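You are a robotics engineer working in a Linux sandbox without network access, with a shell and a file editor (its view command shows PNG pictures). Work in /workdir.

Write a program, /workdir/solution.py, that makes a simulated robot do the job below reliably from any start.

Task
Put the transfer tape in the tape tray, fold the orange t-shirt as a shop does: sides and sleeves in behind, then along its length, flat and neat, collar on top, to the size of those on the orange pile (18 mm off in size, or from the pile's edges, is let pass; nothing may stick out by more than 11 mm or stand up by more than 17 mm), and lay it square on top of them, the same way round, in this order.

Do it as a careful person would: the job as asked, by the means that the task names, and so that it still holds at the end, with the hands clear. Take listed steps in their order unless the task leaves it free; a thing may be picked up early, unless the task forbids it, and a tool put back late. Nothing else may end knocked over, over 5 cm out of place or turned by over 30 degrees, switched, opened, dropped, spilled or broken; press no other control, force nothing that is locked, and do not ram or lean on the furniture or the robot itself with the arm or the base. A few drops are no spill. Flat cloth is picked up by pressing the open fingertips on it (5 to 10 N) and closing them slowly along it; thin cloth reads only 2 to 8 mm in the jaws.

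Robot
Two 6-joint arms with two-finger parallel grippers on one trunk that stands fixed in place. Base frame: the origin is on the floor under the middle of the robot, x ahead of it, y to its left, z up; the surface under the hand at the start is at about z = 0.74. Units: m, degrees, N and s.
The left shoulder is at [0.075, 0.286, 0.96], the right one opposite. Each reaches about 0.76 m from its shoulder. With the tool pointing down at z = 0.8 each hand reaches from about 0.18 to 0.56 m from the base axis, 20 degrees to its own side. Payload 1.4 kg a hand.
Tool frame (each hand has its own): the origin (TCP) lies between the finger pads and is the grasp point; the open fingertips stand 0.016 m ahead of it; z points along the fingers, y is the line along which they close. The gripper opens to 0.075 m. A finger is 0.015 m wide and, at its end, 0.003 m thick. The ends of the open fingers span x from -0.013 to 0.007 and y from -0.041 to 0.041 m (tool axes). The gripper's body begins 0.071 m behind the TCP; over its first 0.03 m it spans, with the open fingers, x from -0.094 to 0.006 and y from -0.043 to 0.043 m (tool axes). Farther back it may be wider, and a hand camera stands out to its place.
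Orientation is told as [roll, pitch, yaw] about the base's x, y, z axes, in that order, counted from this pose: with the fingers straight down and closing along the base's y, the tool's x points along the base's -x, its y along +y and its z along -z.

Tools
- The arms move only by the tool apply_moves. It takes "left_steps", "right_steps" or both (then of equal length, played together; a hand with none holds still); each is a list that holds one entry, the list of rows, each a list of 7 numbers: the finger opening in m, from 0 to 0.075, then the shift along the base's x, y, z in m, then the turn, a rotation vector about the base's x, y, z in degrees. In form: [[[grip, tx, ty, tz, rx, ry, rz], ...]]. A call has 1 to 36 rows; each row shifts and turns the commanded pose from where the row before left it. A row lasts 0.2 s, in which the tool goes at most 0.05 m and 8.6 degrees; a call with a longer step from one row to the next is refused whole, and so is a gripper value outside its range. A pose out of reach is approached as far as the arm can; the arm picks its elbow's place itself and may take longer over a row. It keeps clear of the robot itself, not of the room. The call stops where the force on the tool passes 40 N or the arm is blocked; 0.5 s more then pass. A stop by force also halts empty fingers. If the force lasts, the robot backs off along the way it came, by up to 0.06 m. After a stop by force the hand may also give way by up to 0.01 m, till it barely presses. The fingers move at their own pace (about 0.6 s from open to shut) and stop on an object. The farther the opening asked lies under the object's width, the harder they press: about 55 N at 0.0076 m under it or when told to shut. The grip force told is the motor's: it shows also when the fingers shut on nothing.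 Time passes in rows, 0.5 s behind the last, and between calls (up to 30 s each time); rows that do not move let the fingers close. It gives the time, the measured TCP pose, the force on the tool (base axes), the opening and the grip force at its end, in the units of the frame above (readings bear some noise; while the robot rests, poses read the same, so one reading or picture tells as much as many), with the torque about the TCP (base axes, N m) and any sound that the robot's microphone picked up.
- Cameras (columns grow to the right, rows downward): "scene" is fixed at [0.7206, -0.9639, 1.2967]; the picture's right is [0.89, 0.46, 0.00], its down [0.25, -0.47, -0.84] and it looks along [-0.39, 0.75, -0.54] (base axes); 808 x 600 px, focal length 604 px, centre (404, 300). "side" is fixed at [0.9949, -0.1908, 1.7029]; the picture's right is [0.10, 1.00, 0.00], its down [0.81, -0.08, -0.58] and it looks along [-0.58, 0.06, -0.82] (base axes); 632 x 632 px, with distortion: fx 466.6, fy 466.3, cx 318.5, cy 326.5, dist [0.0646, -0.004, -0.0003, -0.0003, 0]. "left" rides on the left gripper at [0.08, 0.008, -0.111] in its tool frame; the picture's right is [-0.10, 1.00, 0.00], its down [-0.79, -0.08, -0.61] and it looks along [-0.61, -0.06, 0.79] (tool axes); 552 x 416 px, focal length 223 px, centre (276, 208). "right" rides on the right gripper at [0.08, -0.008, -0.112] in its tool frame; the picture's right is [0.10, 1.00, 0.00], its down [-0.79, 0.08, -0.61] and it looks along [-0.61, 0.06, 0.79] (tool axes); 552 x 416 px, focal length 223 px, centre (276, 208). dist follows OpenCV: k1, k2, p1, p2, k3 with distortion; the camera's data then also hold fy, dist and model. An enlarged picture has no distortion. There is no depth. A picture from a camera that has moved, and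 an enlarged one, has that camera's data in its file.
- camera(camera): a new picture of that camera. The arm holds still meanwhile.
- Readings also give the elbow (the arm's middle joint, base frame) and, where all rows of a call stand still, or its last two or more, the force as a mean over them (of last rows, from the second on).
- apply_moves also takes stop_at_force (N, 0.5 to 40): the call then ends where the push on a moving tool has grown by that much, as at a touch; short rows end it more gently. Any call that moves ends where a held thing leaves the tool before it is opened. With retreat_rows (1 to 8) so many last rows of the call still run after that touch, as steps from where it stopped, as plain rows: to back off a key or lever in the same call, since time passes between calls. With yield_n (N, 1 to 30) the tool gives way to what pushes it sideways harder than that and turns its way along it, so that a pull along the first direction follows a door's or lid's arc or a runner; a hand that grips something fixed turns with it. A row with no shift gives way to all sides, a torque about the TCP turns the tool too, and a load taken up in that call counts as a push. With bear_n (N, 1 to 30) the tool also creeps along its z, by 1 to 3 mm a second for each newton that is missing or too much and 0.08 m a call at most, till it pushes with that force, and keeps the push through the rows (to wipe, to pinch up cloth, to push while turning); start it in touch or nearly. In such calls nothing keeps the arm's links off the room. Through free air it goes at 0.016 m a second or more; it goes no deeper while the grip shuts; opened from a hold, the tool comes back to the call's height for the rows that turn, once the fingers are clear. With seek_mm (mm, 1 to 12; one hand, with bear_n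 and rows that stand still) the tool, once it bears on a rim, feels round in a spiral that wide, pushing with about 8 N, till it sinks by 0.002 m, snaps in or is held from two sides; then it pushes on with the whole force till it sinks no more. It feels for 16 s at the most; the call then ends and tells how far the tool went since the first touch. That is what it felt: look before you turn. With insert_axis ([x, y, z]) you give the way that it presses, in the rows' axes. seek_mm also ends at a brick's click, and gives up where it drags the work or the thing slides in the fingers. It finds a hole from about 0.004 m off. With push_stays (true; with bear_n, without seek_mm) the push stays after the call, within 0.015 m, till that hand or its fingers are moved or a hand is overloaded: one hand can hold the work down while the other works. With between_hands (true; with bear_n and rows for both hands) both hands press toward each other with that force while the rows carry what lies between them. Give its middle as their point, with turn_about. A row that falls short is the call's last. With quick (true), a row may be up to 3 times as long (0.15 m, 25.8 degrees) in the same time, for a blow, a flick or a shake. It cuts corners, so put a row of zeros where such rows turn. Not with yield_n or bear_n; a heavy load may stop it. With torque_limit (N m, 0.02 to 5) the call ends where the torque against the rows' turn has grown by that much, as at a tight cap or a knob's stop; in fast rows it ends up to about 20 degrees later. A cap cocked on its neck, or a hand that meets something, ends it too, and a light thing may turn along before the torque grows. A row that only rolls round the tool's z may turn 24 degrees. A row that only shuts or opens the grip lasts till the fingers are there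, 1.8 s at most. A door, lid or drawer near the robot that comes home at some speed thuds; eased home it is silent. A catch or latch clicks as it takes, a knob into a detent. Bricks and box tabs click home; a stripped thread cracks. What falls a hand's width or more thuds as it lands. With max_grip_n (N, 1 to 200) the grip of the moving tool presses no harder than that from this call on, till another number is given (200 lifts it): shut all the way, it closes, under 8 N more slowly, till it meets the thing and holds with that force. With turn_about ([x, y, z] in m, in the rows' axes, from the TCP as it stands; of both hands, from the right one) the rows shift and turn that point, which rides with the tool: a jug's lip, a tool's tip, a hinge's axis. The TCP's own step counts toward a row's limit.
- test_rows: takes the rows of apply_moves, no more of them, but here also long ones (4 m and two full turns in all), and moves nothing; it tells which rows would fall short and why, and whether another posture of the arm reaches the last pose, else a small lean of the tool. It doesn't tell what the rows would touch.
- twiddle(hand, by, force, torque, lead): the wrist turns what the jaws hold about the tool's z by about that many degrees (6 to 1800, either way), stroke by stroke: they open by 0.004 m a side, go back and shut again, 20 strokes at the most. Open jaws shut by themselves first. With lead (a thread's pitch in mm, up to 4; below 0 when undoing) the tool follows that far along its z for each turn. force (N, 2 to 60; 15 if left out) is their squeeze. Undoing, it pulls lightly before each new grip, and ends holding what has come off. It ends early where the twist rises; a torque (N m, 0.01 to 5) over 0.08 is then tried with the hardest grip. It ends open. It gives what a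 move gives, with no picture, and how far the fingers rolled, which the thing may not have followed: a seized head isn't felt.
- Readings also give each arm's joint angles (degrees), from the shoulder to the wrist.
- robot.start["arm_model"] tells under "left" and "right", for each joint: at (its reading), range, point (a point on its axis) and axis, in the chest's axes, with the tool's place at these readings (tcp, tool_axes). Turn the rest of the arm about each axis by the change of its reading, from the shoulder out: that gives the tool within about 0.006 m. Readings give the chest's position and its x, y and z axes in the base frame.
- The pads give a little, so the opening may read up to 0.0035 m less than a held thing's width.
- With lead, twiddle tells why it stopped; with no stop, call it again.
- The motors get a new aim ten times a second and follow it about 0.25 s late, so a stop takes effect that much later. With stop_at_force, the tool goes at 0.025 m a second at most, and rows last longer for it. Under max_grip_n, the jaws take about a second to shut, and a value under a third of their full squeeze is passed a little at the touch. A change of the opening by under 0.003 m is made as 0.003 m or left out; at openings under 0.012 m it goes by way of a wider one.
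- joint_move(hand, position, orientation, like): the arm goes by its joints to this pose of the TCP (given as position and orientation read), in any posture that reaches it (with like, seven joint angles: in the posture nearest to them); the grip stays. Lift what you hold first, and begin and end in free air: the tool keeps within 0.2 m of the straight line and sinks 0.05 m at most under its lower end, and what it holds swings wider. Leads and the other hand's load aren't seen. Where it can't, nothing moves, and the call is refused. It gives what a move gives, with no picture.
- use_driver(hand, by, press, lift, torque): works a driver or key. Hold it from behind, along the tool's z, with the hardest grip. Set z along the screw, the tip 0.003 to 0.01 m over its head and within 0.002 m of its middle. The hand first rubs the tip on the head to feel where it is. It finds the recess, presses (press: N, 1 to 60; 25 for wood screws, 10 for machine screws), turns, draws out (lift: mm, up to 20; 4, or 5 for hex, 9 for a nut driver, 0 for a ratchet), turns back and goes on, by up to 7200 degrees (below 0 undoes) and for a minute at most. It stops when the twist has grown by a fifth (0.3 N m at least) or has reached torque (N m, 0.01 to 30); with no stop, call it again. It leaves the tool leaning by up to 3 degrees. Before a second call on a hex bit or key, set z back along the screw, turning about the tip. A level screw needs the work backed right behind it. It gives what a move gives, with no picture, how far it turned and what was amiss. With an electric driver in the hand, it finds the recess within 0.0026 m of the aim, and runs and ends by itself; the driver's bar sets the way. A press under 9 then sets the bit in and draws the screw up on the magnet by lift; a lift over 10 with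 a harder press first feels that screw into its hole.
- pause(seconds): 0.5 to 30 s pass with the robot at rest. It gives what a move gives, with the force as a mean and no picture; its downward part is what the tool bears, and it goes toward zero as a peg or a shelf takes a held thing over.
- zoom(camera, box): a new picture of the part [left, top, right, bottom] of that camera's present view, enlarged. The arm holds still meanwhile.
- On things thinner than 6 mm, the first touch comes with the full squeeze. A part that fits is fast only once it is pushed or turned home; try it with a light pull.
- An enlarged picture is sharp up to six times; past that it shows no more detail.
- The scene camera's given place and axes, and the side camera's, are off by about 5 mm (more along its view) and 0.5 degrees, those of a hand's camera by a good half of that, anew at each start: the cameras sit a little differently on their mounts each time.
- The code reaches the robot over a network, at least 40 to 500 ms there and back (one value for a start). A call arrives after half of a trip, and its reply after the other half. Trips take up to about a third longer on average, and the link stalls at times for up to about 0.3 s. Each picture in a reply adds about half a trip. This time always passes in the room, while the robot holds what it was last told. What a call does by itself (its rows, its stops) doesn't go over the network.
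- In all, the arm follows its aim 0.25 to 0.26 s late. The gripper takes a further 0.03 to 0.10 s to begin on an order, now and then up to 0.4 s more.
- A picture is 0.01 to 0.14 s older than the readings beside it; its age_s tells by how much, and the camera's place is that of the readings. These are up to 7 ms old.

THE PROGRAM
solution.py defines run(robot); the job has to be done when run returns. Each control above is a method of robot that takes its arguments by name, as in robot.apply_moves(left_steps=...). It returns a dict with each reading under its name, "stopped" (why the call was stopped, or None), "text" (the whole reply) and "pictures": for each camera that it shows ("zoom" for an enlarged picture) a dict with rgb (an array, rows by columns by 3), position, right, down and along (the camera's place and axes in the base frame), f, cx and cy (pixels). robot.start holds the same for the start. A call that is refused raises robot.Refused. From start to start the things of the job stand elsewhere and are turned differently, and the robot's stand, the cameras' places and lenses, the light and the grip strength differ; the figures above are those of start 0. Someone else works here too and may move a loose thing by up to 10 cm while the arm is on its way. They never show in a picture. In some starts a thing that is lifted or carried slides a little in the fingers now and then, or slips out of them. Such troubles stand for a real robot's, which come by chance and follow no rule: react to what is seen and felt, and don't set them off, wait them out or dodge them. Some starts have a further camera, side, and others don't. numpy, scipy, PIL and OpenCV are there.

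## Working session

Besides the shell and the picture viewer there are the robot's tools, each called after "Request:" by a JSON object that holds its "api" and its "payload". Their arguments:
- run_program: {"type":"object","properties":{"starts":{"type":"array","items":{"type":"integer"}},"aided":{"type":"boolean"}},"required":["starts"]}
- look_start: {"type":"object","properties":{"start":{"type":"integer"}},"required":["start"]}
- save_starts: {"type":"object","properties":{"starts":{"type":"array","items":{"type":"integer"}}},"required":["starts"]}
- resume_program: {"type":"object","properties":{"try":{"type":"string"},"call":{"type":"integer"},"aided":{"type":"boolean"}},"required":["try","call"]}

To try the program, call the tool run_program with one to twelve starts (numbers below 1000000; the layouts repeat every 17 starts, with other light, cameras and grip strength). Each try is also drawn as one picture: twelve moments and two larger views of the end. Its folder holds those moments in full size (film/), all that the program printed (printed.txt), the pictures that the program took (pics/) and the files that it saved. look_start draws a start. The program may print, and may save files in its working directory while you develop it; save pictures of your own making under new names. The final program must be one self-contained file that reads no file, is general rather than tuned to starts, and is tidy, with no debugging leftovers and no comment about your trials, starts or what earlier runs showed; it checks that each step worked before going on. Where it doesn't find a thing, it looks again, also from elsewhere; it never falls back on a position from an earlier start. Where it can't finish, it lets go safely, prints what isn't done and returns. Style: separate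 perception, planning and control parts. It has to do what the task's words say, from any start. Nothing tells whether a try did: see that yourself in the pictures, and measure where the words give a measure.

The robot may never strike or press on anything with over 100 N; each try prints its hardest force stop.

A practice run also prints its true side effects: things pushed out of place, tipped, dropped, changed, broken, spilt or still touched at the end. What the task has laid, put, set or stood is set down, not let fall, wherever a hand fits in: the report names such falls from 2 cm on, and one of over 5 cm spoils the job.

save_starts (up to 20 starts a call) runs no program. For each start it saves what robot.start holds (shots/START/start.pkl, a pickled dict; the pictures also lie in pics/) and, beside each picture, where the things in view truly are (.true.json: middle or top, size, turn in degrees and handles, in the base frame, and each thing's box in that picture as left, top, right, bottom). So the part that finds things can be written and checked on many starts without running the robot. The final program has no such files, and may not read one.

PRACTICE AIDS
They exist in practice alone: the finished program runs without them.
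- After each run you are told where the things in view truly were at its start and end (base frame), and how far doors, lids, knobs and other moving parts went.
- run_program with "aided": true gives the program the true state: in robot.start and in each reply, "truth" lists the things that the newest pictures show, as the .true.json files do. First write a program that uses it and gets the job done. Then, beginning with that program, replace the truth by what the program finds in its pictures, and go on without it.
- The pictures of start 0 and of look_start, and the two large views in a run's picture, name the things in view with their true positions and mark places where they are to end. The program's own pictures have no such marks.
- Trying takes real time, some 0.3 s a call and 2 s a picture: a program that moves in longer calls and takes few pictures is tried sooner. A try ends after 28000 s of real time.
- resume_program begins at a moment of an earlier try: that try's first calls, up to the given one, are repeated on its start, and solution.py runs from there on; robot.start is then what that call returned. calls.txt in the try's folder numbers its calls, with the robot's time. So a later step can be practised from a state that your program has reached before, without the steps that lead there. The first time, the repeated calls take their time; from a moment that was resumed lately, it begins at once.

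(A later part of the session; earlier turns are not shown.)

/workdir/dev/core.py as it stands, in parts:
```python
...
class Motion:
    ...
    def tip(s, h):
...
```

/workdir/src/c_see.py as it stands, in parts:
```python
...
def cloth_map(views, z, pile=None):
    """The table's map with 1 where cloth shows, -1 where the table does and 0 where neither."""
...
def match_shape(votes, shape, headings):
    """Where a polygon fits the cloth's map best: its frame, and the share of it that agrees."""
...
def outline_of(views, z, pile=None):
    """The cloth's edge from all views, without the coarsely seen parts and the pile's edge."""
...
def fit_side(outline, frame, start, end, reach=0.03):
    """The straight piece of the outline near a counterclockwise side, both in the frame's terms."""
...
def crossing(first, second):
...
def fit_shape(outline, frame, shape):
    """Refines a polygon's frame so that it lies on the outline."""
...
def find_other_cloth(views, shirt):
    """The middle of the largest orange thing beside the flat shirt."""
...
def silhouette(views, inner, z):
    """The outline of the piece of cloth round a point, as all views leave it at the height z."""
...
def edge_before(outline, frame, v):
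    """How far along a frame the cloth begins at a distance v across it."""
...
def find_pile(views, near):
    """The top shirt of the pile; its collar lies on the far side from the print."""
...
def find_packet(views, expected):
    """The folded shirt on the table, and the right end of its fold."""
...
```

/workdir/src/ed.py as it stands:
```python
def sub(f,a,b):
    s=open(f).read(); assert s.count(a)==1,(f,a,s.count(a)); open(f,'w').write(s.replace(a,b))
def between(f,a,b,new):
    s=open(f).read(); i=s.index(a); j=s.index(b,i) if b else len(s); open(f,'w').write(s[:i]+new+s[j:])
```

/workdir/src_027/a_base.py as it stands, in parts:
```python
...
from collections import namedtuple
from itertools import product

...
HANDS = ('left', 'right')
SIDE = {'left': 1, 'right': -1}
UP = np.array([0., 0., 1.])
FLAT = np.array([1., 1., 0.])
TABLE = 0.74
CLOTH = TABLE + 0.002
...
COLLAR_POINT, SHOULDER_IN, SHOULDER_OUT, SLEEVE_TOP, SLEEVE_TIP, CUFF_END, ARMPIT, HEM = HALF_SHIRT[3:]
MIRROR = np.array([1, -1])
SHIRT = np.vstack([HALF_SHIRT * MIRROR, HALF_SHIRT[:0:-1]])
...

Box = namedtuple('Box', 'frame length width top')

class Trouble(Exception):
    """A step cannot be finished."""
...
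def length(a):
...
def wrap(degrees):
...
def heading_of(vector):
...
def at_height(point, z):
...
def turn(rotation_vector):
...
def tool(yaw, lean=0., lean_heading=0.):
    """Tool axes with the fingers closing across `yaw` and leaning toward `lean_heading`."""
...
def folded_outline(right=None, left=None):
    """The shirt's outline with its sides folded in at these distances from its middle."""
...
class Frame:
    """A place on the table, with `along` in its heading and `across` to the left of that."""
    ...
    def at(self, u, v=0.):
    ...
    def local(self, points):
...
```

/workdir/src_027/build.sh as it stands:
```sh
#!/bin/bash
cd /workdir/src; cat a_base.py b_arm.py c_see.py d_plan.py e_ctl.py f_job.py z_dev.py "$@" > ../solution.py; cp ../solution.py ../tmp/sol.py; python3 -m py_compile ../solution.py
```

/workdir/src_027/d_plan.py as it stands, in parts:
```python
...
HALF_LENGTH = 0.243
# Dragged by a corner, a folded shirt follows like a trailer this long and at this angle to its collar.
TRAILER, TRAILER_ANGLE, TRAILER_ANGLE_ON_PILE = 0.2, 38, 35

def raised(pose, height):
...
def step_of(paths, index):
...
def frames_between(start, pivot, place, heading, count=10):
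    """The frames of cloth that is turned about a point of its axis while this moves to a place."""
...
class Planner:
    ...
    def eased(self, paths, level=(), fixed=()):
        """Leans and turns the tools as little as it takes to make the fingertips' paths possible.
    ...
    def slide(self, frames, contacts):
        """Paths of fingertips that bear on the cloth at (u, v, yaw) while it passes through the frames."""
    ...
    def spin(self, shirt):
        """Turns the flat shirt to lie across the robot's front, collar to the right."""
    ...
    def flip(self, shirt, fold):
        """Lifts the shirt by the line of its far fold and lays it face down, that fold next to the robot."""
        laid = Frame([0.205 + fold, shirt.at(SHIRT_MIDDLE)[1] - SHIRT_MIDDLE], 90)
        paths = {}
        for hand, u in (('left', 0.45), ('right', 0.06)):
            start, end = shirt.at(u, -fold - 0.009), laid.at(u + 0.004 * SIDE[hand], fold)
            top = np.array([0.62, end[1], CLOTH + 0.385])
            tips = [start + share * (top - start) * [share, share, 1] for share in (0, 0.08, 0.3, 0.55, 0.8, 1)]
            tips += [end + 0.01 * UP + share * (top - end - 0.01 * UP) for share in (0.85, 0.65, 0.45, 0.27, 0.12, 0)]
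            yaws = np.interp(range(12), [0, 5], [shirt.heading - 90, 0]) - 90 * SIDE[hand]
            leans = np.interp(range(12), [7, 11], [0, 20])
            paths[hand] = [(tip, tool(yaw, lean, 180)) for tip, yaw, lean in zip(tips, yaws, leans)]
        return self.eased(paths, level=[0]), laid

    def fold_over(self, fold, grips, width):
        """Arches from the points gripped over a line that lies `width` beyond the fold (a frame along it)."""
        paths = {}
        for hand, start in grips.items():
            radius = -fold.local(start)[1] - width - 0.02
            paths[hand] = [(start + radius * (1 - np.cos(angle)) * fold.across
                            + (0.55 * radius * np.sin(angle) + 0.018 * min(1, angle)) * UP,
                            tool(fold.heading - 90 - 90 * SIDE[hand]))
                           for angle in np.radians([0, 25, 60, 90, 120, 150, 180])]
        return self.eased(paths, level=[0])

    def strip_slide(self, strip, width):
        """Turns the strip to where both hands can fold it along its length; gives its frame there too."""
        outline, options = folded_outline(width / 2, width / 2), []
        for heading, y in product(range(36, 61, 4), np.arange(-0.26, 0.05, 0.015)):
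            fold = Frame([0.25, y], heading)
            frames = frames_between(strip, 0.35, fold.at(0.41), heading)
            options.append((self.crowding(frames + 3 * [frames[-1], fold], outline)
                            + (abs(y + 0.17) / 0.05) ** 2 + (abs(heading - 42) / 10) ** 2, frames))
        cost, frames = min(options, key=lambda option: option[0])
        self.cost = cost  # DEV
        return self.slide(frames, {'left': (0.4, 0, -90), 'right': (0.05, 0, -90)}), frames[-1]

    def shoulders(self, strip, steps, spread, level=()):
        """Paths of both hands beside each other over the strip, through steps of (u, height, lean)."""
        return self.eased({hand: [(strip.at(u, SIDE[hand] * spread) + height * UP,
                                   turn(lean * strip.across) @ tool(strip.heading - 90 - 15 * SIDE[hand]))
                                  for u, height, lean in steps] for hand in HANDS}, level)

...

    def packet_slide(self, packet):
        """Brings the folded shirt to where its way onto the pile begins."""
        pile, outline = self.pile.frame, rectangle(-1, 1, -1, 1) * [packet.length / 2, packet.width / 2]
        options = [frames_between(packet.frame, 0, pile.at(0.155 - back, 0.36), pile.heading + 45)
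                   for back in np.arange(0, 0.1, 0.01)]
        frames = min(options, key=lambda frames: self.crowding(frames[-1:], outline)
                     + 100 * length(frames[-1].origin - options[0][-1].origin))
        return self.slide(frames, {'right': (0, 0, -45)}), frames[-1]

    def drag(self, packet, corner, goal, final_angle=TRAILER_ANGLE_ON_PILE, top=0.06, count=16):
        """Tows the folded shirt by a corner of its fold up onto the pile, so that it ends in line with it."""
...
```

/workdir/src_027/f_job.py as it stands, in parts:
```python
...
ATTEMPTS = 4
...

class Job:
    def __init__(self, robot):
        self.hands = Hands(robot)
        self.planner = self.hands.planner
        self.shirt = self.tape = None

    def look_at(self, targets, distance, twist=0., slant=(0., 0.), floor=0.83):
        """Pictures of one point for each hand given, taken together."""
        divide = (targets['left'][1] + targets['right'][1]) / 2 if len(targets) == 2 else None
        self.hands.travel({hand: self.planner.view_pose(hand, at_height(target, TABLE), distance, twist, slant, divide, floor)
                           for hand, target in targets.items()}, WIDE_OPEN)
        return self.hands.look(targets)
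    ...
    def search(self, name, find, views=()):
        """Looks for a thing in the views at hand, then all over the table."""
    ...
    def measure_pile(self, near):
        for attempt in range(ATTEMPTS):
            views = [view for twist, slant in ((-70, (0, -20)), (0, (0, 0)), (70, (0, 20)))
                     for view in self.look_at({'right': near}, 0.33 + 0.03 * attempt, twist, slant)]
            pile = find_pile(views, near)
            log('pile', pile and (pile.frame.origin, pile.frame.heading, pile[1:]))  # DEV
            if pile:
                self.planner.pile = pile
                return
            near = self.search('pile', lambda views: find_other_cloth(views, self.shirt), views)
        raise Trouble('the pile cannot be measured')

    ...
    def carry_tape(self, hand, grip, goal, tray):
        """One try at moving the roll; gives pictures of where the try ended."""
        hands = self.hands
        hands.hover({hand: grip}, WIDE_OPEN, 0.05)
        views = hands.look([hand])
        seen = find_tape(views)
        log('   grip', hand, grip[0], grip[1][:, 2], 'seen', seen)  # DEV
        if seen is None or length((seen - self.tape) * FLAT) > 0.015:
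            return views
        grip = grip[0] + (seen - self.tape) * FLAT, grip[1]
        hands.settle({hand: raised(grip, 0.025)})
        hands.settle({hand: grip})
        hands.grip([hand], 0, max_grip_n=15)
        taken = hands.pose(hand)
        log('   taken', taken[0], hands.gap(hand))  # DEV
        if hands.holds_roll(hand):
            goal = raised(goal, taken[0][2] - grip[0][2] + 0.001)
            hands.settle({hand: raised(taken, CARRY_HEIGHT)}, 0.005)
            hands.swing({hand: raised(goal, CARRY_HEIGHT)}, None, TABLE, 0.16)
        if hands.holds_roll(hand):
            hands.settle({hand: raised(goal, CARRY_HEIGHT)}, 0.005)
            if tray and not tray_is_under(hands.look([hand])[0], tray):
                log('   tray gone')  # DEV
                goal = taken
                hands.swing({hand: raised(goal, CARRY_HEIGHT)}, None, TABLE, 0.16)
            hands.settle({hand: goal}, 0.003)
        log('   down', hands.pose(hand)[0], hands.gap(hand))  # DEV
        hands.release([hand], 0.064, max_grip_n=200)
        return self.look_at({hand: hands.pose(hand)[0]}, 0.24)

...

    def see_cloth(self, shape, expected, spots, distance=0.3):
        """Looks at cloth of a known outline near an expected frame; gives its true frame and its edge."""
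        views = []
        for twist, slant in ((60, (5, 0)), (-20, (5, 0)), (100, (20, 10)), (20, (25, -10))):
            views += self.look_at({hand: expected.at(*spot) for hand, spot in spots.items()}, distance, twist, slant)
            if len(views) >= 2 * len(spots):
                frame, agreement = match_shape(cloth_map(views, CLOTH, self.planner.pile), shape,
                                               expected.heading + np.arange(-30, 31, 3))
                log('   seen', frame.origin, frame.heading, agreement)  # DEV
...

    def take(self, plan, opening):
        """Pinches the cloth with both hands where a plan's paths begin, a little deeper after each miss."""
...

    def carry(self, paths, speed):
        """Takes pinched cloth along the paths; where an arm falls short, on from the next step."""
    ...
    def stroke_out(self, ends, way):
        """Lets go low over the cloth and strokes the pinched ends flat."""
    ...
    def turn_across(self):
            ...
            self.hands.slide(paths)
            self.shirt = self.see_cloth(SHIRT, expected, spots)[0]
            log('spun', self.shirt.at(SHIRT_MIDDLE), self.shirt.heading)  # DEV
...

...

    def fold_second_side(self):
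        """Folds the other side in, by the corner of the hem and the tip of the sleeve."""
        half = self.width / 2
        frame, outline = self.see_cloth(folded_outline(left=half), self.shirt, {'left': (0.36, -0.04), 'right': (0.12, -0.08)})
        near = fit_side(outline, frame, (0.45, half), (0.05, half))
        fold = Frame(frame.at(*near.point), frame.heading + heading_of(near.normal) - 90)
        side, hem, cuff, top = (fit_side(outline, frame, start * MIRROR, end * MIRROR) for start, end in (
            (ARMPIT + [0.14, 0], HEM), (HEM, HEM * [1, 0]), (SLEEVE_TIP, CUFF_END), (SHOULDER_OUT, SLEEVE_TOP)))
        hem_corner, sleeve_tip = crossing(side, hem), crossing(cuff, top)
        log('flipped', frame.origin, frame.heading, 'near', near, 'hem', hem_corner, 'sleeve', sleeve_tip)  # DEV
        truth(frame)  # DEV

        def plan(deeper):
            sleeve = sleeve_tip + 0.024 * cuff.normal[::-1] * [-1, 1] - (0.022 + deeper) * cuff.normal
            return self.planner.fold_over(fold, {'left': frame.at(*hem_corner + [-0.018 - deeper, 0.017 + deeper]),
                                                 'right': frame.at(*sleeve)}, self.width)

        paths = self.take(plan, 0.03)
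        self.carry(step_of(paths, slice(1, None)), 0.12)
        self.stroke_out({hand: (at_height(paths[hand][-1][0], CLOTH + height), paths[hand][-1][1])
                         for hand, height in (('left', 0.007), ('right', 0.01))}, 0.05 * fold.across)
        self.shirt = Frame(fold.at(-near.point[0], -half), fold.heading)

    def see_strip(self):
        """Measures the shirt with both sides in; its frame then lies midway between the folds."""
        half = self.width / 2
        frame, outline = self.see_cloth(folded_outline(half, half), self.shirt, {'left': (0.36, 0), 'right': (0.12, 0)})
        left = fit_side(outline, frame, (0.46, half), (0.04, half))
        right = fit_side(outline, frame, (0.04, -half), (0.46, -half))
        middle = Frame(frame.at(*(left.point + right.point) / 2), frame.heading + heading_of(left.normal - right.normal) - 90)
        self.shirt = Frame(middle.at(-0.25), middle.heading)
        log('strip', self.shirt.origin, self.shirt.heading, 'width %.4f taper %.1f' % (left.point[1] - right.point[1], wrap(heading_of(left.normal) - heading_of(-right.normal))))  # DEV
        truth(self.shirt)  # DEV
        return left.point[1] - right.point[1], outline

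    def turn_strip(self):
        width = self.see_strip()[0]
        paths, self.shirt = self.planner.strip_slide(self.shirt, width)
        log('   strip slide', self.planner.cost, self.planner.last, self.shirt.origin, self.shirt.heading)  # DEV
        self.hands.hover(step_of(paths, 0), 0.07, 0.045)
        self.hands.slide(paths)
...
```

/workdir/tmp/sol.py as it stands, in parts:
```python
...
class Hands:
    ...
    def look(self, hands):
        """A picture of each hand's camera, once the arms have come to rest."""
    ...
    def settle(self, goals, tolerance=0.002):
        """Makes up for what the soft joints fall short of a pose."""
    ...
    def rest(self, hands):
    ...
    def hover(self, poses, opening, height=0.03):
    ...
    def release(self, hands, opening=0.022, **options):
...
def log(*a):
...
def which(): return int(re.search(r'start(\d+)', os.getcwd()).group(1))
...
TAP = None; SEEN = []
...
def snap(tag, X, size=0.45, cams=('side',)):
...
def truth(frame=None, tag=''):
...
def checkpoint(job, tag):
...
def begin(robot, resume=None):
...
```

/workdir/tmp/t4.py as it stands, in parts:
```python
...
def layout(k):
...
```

View /workdir/tmp/m.png

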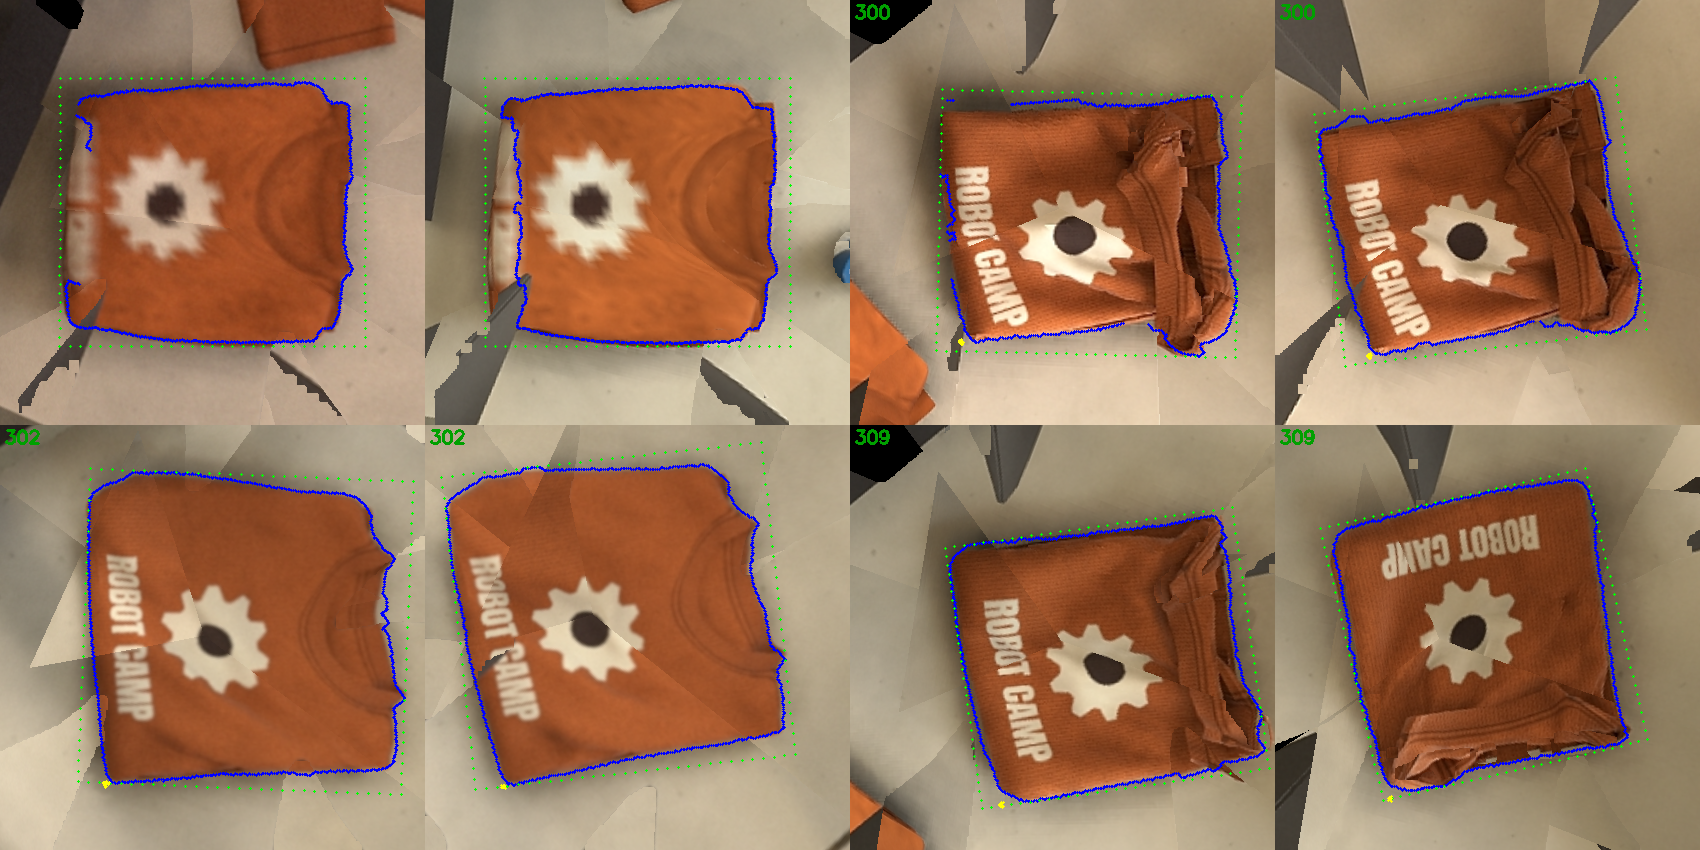

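```bash
cd /workdir/src; python3 - <<'E'
from ed import *
sub('d_plan.py',"laid = Frame([0.205 + fold,","laid = Frame([0.195 + fold,")
sub('d_plan.py',"(('left', 0.45), ('right', 0.06))","(('left', 0.45), ('right', 0.05))")
sub('d_plan.py',"-fold - 0.009)","-fold - 0.003)")
sub('d_plan.py',"np.interp(range(12), [7, 11], [0, 20])","np.interp(range(12), [7, 11], [0, 25])")
between('d_plan.py','    def fold_over(','    def strip_slide(','''    def fold_over(self, fold, grips, width):
        """Arches from points, gripped at a yaw that changes on the way, over a line `width` beyond the fold."""
        paths = {}
        for hand, (start, first, last, lean) in grips.items():
            radius = -fold.local(start)[1] - width - 0.015
            paths[hand] = [(start + radius * (1 - np.cos(angle)) * fold.across
                            + (0.55 * radius * np.sin(angle) + 0.018 * min(1, angle)) * UP,
                            tool(fold.heading + np.interp(angle, [0.4, 2.6], [first, last]), lean * angle / np.pi, fold.heading + 90))
                           for angle in np.radians([0, 25, 60, 90, 120, 150, 180])]
        return self.eased(paths, level=[0])

''')
between('d_plan.py','    def shoulders(','    def packet_slide(','''    def shoulders(self, frame, grips, steps, level=()):
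        """Paths of the hands that hold the shoulders, through steps of (advance, height, lean, turn inward)."""
        return self.eased({hand: [(frame.at(u + advance, v) + height * UP,
                                   turn(lean * frame.across) @ tool(frame.heading - 90 - inward * SIDE[hand]))
                                  for advance, height, lean, inward in steps] for hand, (u, v) in grips.items()}, level)

    def collar_lift(self, strip, grips):
        """Lifts the strip by its shoulders, which draws the hem nearer."""
        d = V['diag']
        return self.shoulders(strip, grips, [(0, 0, 0, d), (0, 0.03, 0, d), (-0.012, 0.12, 0, d), (-0.04, 0.21, 0, d),
                                             (-0.08, 0.265, 0, d)], [0])

    def collar_lay(self, hem, grips):
        """Lays the lifted shoulders on the hem (a frame at its middle), the collar flush with it."""
        d, psi, lean = V['diag'], V['psi'], V['lean']
        return self.shoulders(hem, {hand: (-u - 0.032, v) for hand, (u, v) in grips.items()},
                              [(-0.185, 0.215, 0, d - psi / 4), (-0.12, 0.16, lean / 3, d - psi / 2), (-0.06, 0.105, lean / 1.5, d - psi * 0.75),
                               (-0.015, 0.05, lean, d - psi), (0, 0.022, lean, d - psi)])

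''')
sub('d_plan.py',"0.2, 38, 35","0.2, 38, 45")
sub('a_base.py',"Box = namedtuple","V = {}  # DEV\nBox = namedtuple")

sub('f_job.py',"""            pile = find_pile(views, near)
            log('pile', pile and (pile.frame.origin, pile.frame.heading, pile[1:]))  # DEV
            if pile:
                self.planner.pile = pile
                return
            near = self.search('pile', lambda views: find_other_cloth(views, self.shirt), views)
""","""            with suppress(Trouble):
                self.planner.pile = find_pile(views, near)
                log('pile', self.planner.pile.frame.origin, self.planner.pile.frame.heading, np.round(self.planner.pile[1:], 4))  # DEV
                return
            near = self.search('pile', lambda views: find_other_cloth(views, self.shirt), views)
""")
sub('a_base.py',"from itertools","from contextlib import suppress\nfrom itertools")
sub('f_job.py',"if length((seen - self.tape) * FLAT) > 0.015" if 0 else "length((seen - self.tape) * FLAT) > 0.015","length((seen - self.tape) * FLAT) > 0.022")
between('f_job.py','    def see_cloth(','    def take(','''    def see_cloth(self, shape, spots, measure):
        """Looks at the shirt, more and more, till its known outline is found and can be measured."""
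        views, expected = [], self.shirt
        for twist, slant, distance in CLOTH_LOOKS:
            views += self.look_at({hand: self.shirt.at(*spot) for hand, spot in spots.items()}, distance, twist, slant)
            if len(views) >= 2 * len(spots):
                frame, agreement = match_shape(cloth_map(views, CLOTH, self.planner.pile), shape,
                                               expected.heading + np.arange(-30, 31, 3))
                log('   seen', frame.origin, frame.heading, agreement)  # DEV
                if agreement > 0.6:
                    with suppress(Trouble):
                        outline = outline_of(views, CLOTH + 0.002, self.planner.pile)
                        self.shirt = fit_shape(outline, frame, shape)
                        return measure(self.shirt, outline, views)
        raise Trouble('the shirt does not lie as it should')

''')
sub('f_job.py',"\n\n\nclass Job:","""
CLOTH_LOOKS = ((60, (5, 0), 0.32), (-20, (0, 0), 0.34), (100, (20, 10), 0.32), (-70, (0, -10), 0.36), (20, (25, -10), 0.38))


class Job:""")
sub('f_job.py',"self.shirt = self.see_cloth(SHIRT, expected, spots)[0]","self.shirt = expected\n            self.see_cloth(SHIRT, spots, lambda *seen: None)")
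between('f_job.py','    def fold_second_side(',None,'''    def fold_second_side(self):
        """Folds the other side in, by the corner of the hem and by the cuff."""
        half = self.width / 2
        fold, hem_corner, cuff = self.see_cloth(folded_outline(left=half), {'left': (0.36, -0.01), 'right': (0.12, -0.03)},
                                                lambda frame, outline, views: measure_open_side(frame, outline, half))
        log('flipped', self.shirt.origin, self.shirt.heading, 'near', self.shirt.local(fold.origin), fold.heading, 'hem', self.shirt.local(hem_corner), 'sleeve', self.shirt.local(cuff.origin))  # DEV
        truth(self.shirt)  # DEV
        along, inset, diag, psi, stroke, lean = V['sleeve']

        def plan(deeper):
            return self.planner.fold_over(fold, {
                'left': (hem_corner + (0.015 + deeper) * (fold.across - fold.along), *V['hem']),
                'right': (cuff.at(along + deeper, inset + deeper), diag, diag + psi, lean)}, self.width)

        paths = self.take(plan, 0.028)
        self.carry(step_of(paths, slice(1, None)), 0.12)
        if stroke:
            self.stroke_out({hand: (at_height(paths[hand][-1][0], CLOTH + height), paths[hand][-1][1])
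                             for hand, height in (('left', 0.011), ('right', stroke))}, 0.045 * fold.across)
        else:
            self.hands.release(HANDS)
        self.shirt = Frame(fold.at(0, -half), fold.heading)

    def see_strip(self):
        """Measures the shirt with both sides in; its frame then lies midway between the folds."""
        half = self.width / 2
        self.shirt, width, shoulders = self.see_cloth(folded_outline(half, half), {'left': (0.32, 0), 'right': (0.05, 0)},
                                                      lambda frame, outline, views: measure_strip(frame, outline, views, half))
        log('strip', self.shirt.origin, self.shirt.heading, 'width %.4f' % width, shoulders)  # DEV
        truth(self.shirt)  # DEV
        return width, shoulders

    def turn_strip(self):
        width = self.see_strip()[0]
        paths, self.shirt = self.planner.strip_slide(self.shirt, width)
        log('   strip slide', self.planner.cost, self.planner.last, self.shirt.origin, self.shirt.heading)  # DEV
        self.hands.hover(step_of(paths, 0), 0.07, 0.045)
        self.hands.slide(paths)

    def fold_in_half(self):
        """Lifts the strip by its shoulders and lays them on the hem, so that the collar comes on top."""
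        width, shoulders = self.see_strip()
        strip = self.shirt
        paths = self.take(lambda deeper: self.planner.collar_lift(
            strip, {hand: point + [V['depth'] + deeper, 0] for hand, point in shoulders.items()}), 0.03)
        grips = {hand: strip.local(path[0][0]) for hand, path in paths.items()}
        self.carry(step_of(paths, slice(1, None)), 0.14)
        hem = find_hem(outline_of(self.hands.look(HANDS), CLOTH + 0.004, self.planner.pile), strip, width)
        log('   hem', strip.local(hem.origin), hem.heading - strip.heading, grips)  # DEV
        truth(hem)  # DEV
        snap('top', hem.at(-0.2) + 0.1 * UP, 0.42, ('scene',))  # DEV
        paths = self.planner.collar_lay(hem, grips)
        log('   lay', self.planner.last)  # DEV
        self.carry(paths, 0.12)
        snap('laid', hem.at(-0.1), 0.3, ('scene',))  # DEV
        if V['stroke']:
            self.stroke_out({hand: (at_height(path[-1][0], CLOTH + V['stroke']), path[-1][1]) for hand, path in paths.items()}, 0.06 * hem.along)
        else:
            self.hands.release(HANDS, 0.03)
        self.shirt = Frame(hem.at(-HALF_LENGTH / 2), hem.heading)

    def see_packet(self):
        self.hands.rest(['left'])
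        for attempt in range(ATTEMPTS):
            views = [view for twist, slant in ((-70, (0, -20)), (0, (0, 0)), (70, (0, 20)))
                     for view in self.look_at({'right': self.shirt.origin}, 0.33 + 0.03 * attempt, twist, slant)]
            with suppress(Trouble):
                packet, corner = find_packet(views, self.shirt)
                log('packet', packet.frame.origin, packet.frame.heading, 'turned', packet.frame.heading - self.shirt.heading, np.round(packet[1:], 4), corner)  # DEV
                truth(packet.frame)  # DEV
                self.shirt = packet.frame
                return packet, corner
        raise Trouble('the folded shirt is not to be seen')

    def bring_to_pile(self):
        paths, self.shirt = self.planner.packet_slide(self.see_packet()[0])
        log('   packet slide', self.planner.last, self.shirt.origin, self.shirt.heading)  # DEV
        self.hands.hover(step_of(paths, 0), 0.07, 0.06)
        self.hands.slide(paths)

    def lay_on_pile(self):
        (packet, corner), pile = self.see_packet(), self.planner.pile
        corner = corner + V['corner']
        paths = self.take(lambda deeper: self.planner.drag(packet.frame, packet.frame.at(*corner + deeper),
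                                                           pile.frame.at(*corner + deeper + [0.003, 0.002]), top=V['top']), V['opening'])
        self.carry(step_of(paths, slice(1, 9)), 0.09)
        snap('drag', pile.frame.at(0.08, 0.1), 0.4, ('scene',))  # DEV
        self.carry(step_of(paths, slice(9, None)), 0.09)
        self.hands.settle(step_of(paths, -1))
        self.hands.look(['right'])  # DEV
        self.hands.release(['right'], 0.03)

    @property
    def width(self):
        return self.planner.pile.width - 0.003


''')
open('c_see.py','a').write('''

def measure_open_side(shirt, outline, half):
    """With one side folded in: that fold, the free corner of the hem, and the free cuff from the sleeve's tip."""
    near = fit_side(outline, shirt, (0.45, half), (0.05, half))
    side, hem, cuff, top = (fit_side(outline, shirt, start * MIRROR, end * MIRROR) for start, end in (
        (ARMPIT + [0.14, 0], HEM), (HEM, HEM * [1, 0]), (SLEEVE_TIP, CUFF_END), (SHOULDER_OUT, SLEEVE_TOP)))
    fold = Frame(shirt.at(*near.point), shirt.heading + heading_of(near.normal) - 90)
    return (Frame(fold.at(-near.point[0]), fold.heading), shirt.at(*crossing(side, hem)),
            Frame(shirt.at(*crossing(cuff, top)), shirt.heading + heading_of(cuff.normal) + 90))


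def measure_strip(shirt, outline, views, half):
    """With both sides in: the frame midway between the folds, the width, and the shoulders' edges by the folds."""
    left = fit_side(outline, shirt, (0.46, half), (0.04, half))
    right = fit_side(outline, shirt, (0.04, -half), (0.46, -half))
    middle = Frame(shirt.at(*(left.point + right.point) / 2), shirt.heading + heading_of(left.normal - right.normal) - 90)
    strip, collar_end, shoulders = Frame(middle.at(-0.25), middle.heading), silhouette(views, middle.at(-0.15), CLOTH + 0.004), {}
    for hand, side in SIDE.items():
        ends = [(0.03, side * half), (0.09, side * half)][::-side]
        v = fit_side(collar_end, strip, *ends).point[1] - side * V['inset']
        shoulders[hand] = np.array([edge_before(collar_end, strip, v), v])
    log('   taper %.1f' % wrap(heading_of(left.normal) - heading_of(-right.normal)))  # DEV
    return strip, left.point[1] - right.point[1], shoulders


def find_hem(outline, strip, width):
    """The middle of the hem, after the strip was lifted by its shoulders."""
    hem = fit_side(outline, strip, (0.22, -0.08), (0.22, 0.08), 0.08)
    end = hem.point[0]
    right = fit_side(outline, strip, (end - 0.08, -width / 2), (end - 0.005, -width / 2), 0.04)
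    corner = Frame(strip.at(*crossing(hem, right)), strip.heading + heading_of(hem.normal))
    return Frame(corner.at(0, width / 2), corner.heading)
''')
open('x1.py','w').write('''SLEEVE=[(0.024,0.013,0,0,0,15),(0.024,0.013,30,-60,0,15),(0.05,0.013,30,-60,0,15),(0.016,0.016,-14,50,0,15),(0.05,0.013,30,-60,0.012,15),(0.016,0.016,-14,50,0.012,15)]
HEMV=[(-180,-180,0),(-135,-205,0),(-180,-180,30)]
COLLAR=[dict(diag=25,psi=0,lean=20,stroke=0.016,depth=0.016,inset=0.014),dict(diag=25,psi=0,lean=20,stroke=0.016,depth=0.024,inset=0.016),
        dict(diag=40,psi=70,lean=10,stroke=0,depth=0.017,inset=0.016),dict(diag=40,psi=70,lean=10,stroke=0.016,depth=0.023,inset=0.016)]
def variants(k):
    V.update(COLLAR[k%4]); V.update(sleeve=SLEEVE[k//2%6],hem=HEMV[k%3],corner=np.array([(0.01,0.02),(0.006,0.016)][k//6%2]),opening=0.05,top=[0.06,0.045][k//3%2]); log(V)
def pile_looks(job):
    for twist, slant in ((-70, (0, -20)), (0, (0, 0)), (70, (0, 20))): job.look_at({'right': job.planner.pile.frame.origin}, 0.36, twist, slant)
    t=TAP.truth['folded orange t-shirt']; T=Frame(t['centre'],t['yaw']+90); log('   PILE',T.origin,T.heading); truth(T,'in true pile frame')
    c=T.local(np.array(TAP.truth['orange t-shirt']['corners'])); a=heading_of(c-c.mean(0)); da=np.mean((a%90)-45)
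    log('   OFF',c.mean(0),da); return Frame(T.at(*c.mean(0)),T.heading+da),T
def main(robot):
    job = begin(robot); variants(which()%12)
    for step in ('survey', 'put_tape_away', 'turn_across', 'fold_first_side', 'fold_second_side', 'turn_strip','fold_in_half'):
        getattr(job, step)(); checkpoint(job, step)
    job.hands.rest(HANDS); snap('packet',job.shirt.origin,0.3,('scene',))
    job.bring_to_pile(); checkpoint(job,'bring_to_pile')
    job.lay_on_pile(); checkpoint(job,'lay_on_pile')
    P=job.planner.pile; F,T=pile_looks(job); snap('dropped',P.frame.origin+0.04*UP,0.3,('scene',))
    G=Frame(T.at(-0.008,0),T.heading)
    paths={h:[raised(p,P.top-TABLE+0.005) for p in path] for h,path in job.planner.slide(frames_between(F,0,G.origin,G.heading,4),{'right':(0,0,0)}).items()}
    job.hands.hover(step_of(paths,0),0.07,0.05); job.hands.slide(paths)
    pile_looks(job); job.look_at({'right':(0.4,0)},0.3); snap('done',P.frame.origin+0.04*UP,0.3,('scene',))
''')
E
./build.sh x1.py; cat > ../tmp/t5.py <<'E'
import sys; sys.path.insert(0,'/workdir/tmp')
from t4 import *
sol.log=lambda *a:None
for i,k in enumerate(k for k in range(17) if k not in (8,11)):
    variants(i%12)
    P,sh,tape=layout(k); t0=time.time(); out=[]
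    paths,e=P.spin(sh); fr=Frame(Frame(e.at(.23),92).at(-.23),92)
    paths,laid=P.flip(fr,0.102); out.append(P.last)
    laid=Frame(laid.at(0,0.01),90); fold=Frame(laid.at(0,0.102),90); cuff=Frame(laid.at(0.102,-0.286),90+32)
    along, inset, diag, psi, stroke, lean = V['sleeve']
    P.fold_over(fold,{'left':(laid.at(0.466,-0.168),*V['hem']),'right':(cuff.at(along,inset),diag,diag+psi,lean)},0.204); out.append(P.last)
    paths,strip=P.strip_slide(laid,0.204); strip=Frame(strip.at(0.008,-0.012),strip.heading+3.5)
    g={'left':(0.03,0.087),'right':(0.024,-0.087)}
    P.collar_lift(strip,g); out.append(P.last)
    hem=Frame(strip.at(0.205,-0.01),strip.heading)
    P.collar_lay(hem,g); out.append(P.last)
    pk=Box(Frame(hem.at(-0.122),hem.heading),0.244,0.212,0.77)
    paths,f=P.packet_slide(pk)
    P.drag(f,f.at(-0.11,-0.09),P.pile.frame.at(-0.11,-0.09)); out.append(P.last)
    print(k,i%12,strip.origin[:2],strip.heading,*['%.1f %s'%(x[0],x[1].astype(int)) for x in out],'%.1fs'%(time.time()-t0))
E
python3 ../tmp/t5.py
```

```text
0 0 [ 0.307 -0.206] 47.5 0.1 [17 49  3  2 45  3] 0.0 [0 0 0 0 0 0] 0.0 [26  8  0  1  4  1] 0.0 [21  7  0  9  6  0] 0.0 [0 0 0] 1.8s
1 1 [ 0.304 -0.172] 51.5 0.1 [12 48  3  6 46  3] 0.0 [0 0 0 1 0 0] 0.0 [21  7  0  1  4  1] 0.0 [16  6  1 11  7  1] 0.0 [0 0 0] 1.6s
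2 2 [ 0.307 -0.206] 47.5 0.1 [15 49  3  3 46  3] 0.0 [0 0 0 0 0 0] 0.0 [26  8  0  0  4  0] 0.0 [20 10  0  3  4  1] 0.0 [0 0 0] 1.7s
3 3 [ 0.304 -0.127] 51.5 0.1 [ 4 46  3 14 48  3] 0.1 [0 0 0 7 6 7] 0.0 [14  5  0  1  4  0] 0.0 [ 6 11  0  5  7  1] 0.0 [0 0 0] 1.8s
4 4 [ 0.304 -0.172] 51.5 0.1 [ 9 47  3  9 47  3] 0.0 [0 0 0 0 0 0] 0.0 [21  7  0  1  4  1] 0.0 [16  6  1 11  7  1] 0.0 [0 0 0] 1.2s
5 5 [ 0.304 -0.127] 51.5 0.1 [ 7 46  3 11 48  3] 0.0 [0 0 0 0 0 0] 0.0 [14  6  0  2  4  1] 0.0 [ 9  6  0 14 10  1] 0.0 [0 0 0] 1.5s
6 6 [ 0.307 -0.206] 47.5 0.1 [13 48  3  5 46  3] 0.0 [0 0 0 3 1 0] 0.0 [26  8  0  0  4  0] 0.0 [20 10  0  3  4  1] 0.0 [0 0 0] 2.1s
7 7 [ 0.307 -0.206] 47.5 0.1 [16 49  3  3 45  3] 0.0 [0 0 0 0 0 0] 0.0 [26  8  0  0  4  0] 0.0 [20 10  0  3  4  1] 0.0 [0 0 0] 1.9s
9 8 [ 0.304 -0.082] 51.5 0.1 [ 2 45  3 17 49  3] 0.2 [ 0  0  0 10 12 16] 0.0 [12  6  0  5  3  1] 0.0 [ 9  6  0 18 13  1] 0.0 [0 0 0] 2.5s
10 9 [ 0.304 -0.127] 51.5 0.1 [ 7 46  3 11 48  3] 0.0 [0 0 0 0 0 0] 0.0 [14  6  0  2  4  1] 0.0 [ 9  6  0 14 10  1] 0.0 [1 8 1] 1.8s
12 10 [ 0.304 -0.172] 51.5 0.1 [ 9 47  3  9 47  3] 0.0 [0 0 0 8 3 0] 0.0 [22  7  0  0  4  0] 0.0 [14 10  1  3  5  0] 0.0 [1 3 0] 2.3s
13 11 [ 0.304 -0.172] 51.5 0.1 [ 9 47  3  9 47  3] 0.0 [0 0 0 8 3 0] 0.0 [22  7  0  0  4  0] 0.0 [14 10  1  3  5  0] 0.0 [1 3 0] 2.2s
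14 0 [ 0.304 -0.067] 51.5 0.1 [ 3 44  3 24 51  3] 0.1 [ 0  0  0 31  8  5] 0.0 [12  6  0  5  3  1] 0.0 [ 8  5  0 19 15  0] 0.0 [0 0 0] 2.6s
15 1 [ 0.304 -0.172] 51.5 0.1 [ 9 47  3  9 47  3] 0.0 [0 0 0 8 1 0] 0.0 [21  7  0  1  4  1] 0.0 [16  6  1 11  7  1] 0.0 [2 5 0] 1.8s
16 2 [ 0.304 -0.172] 51.5 0.1 [11 47  3  7 46  3] 0.0 [0 0 0 0 0 0] 0.0 [22  7  0  0  4  0] 0.0 [14 10  1  3  5  0] 0.0 [ 1 10  2] 2.1s
```

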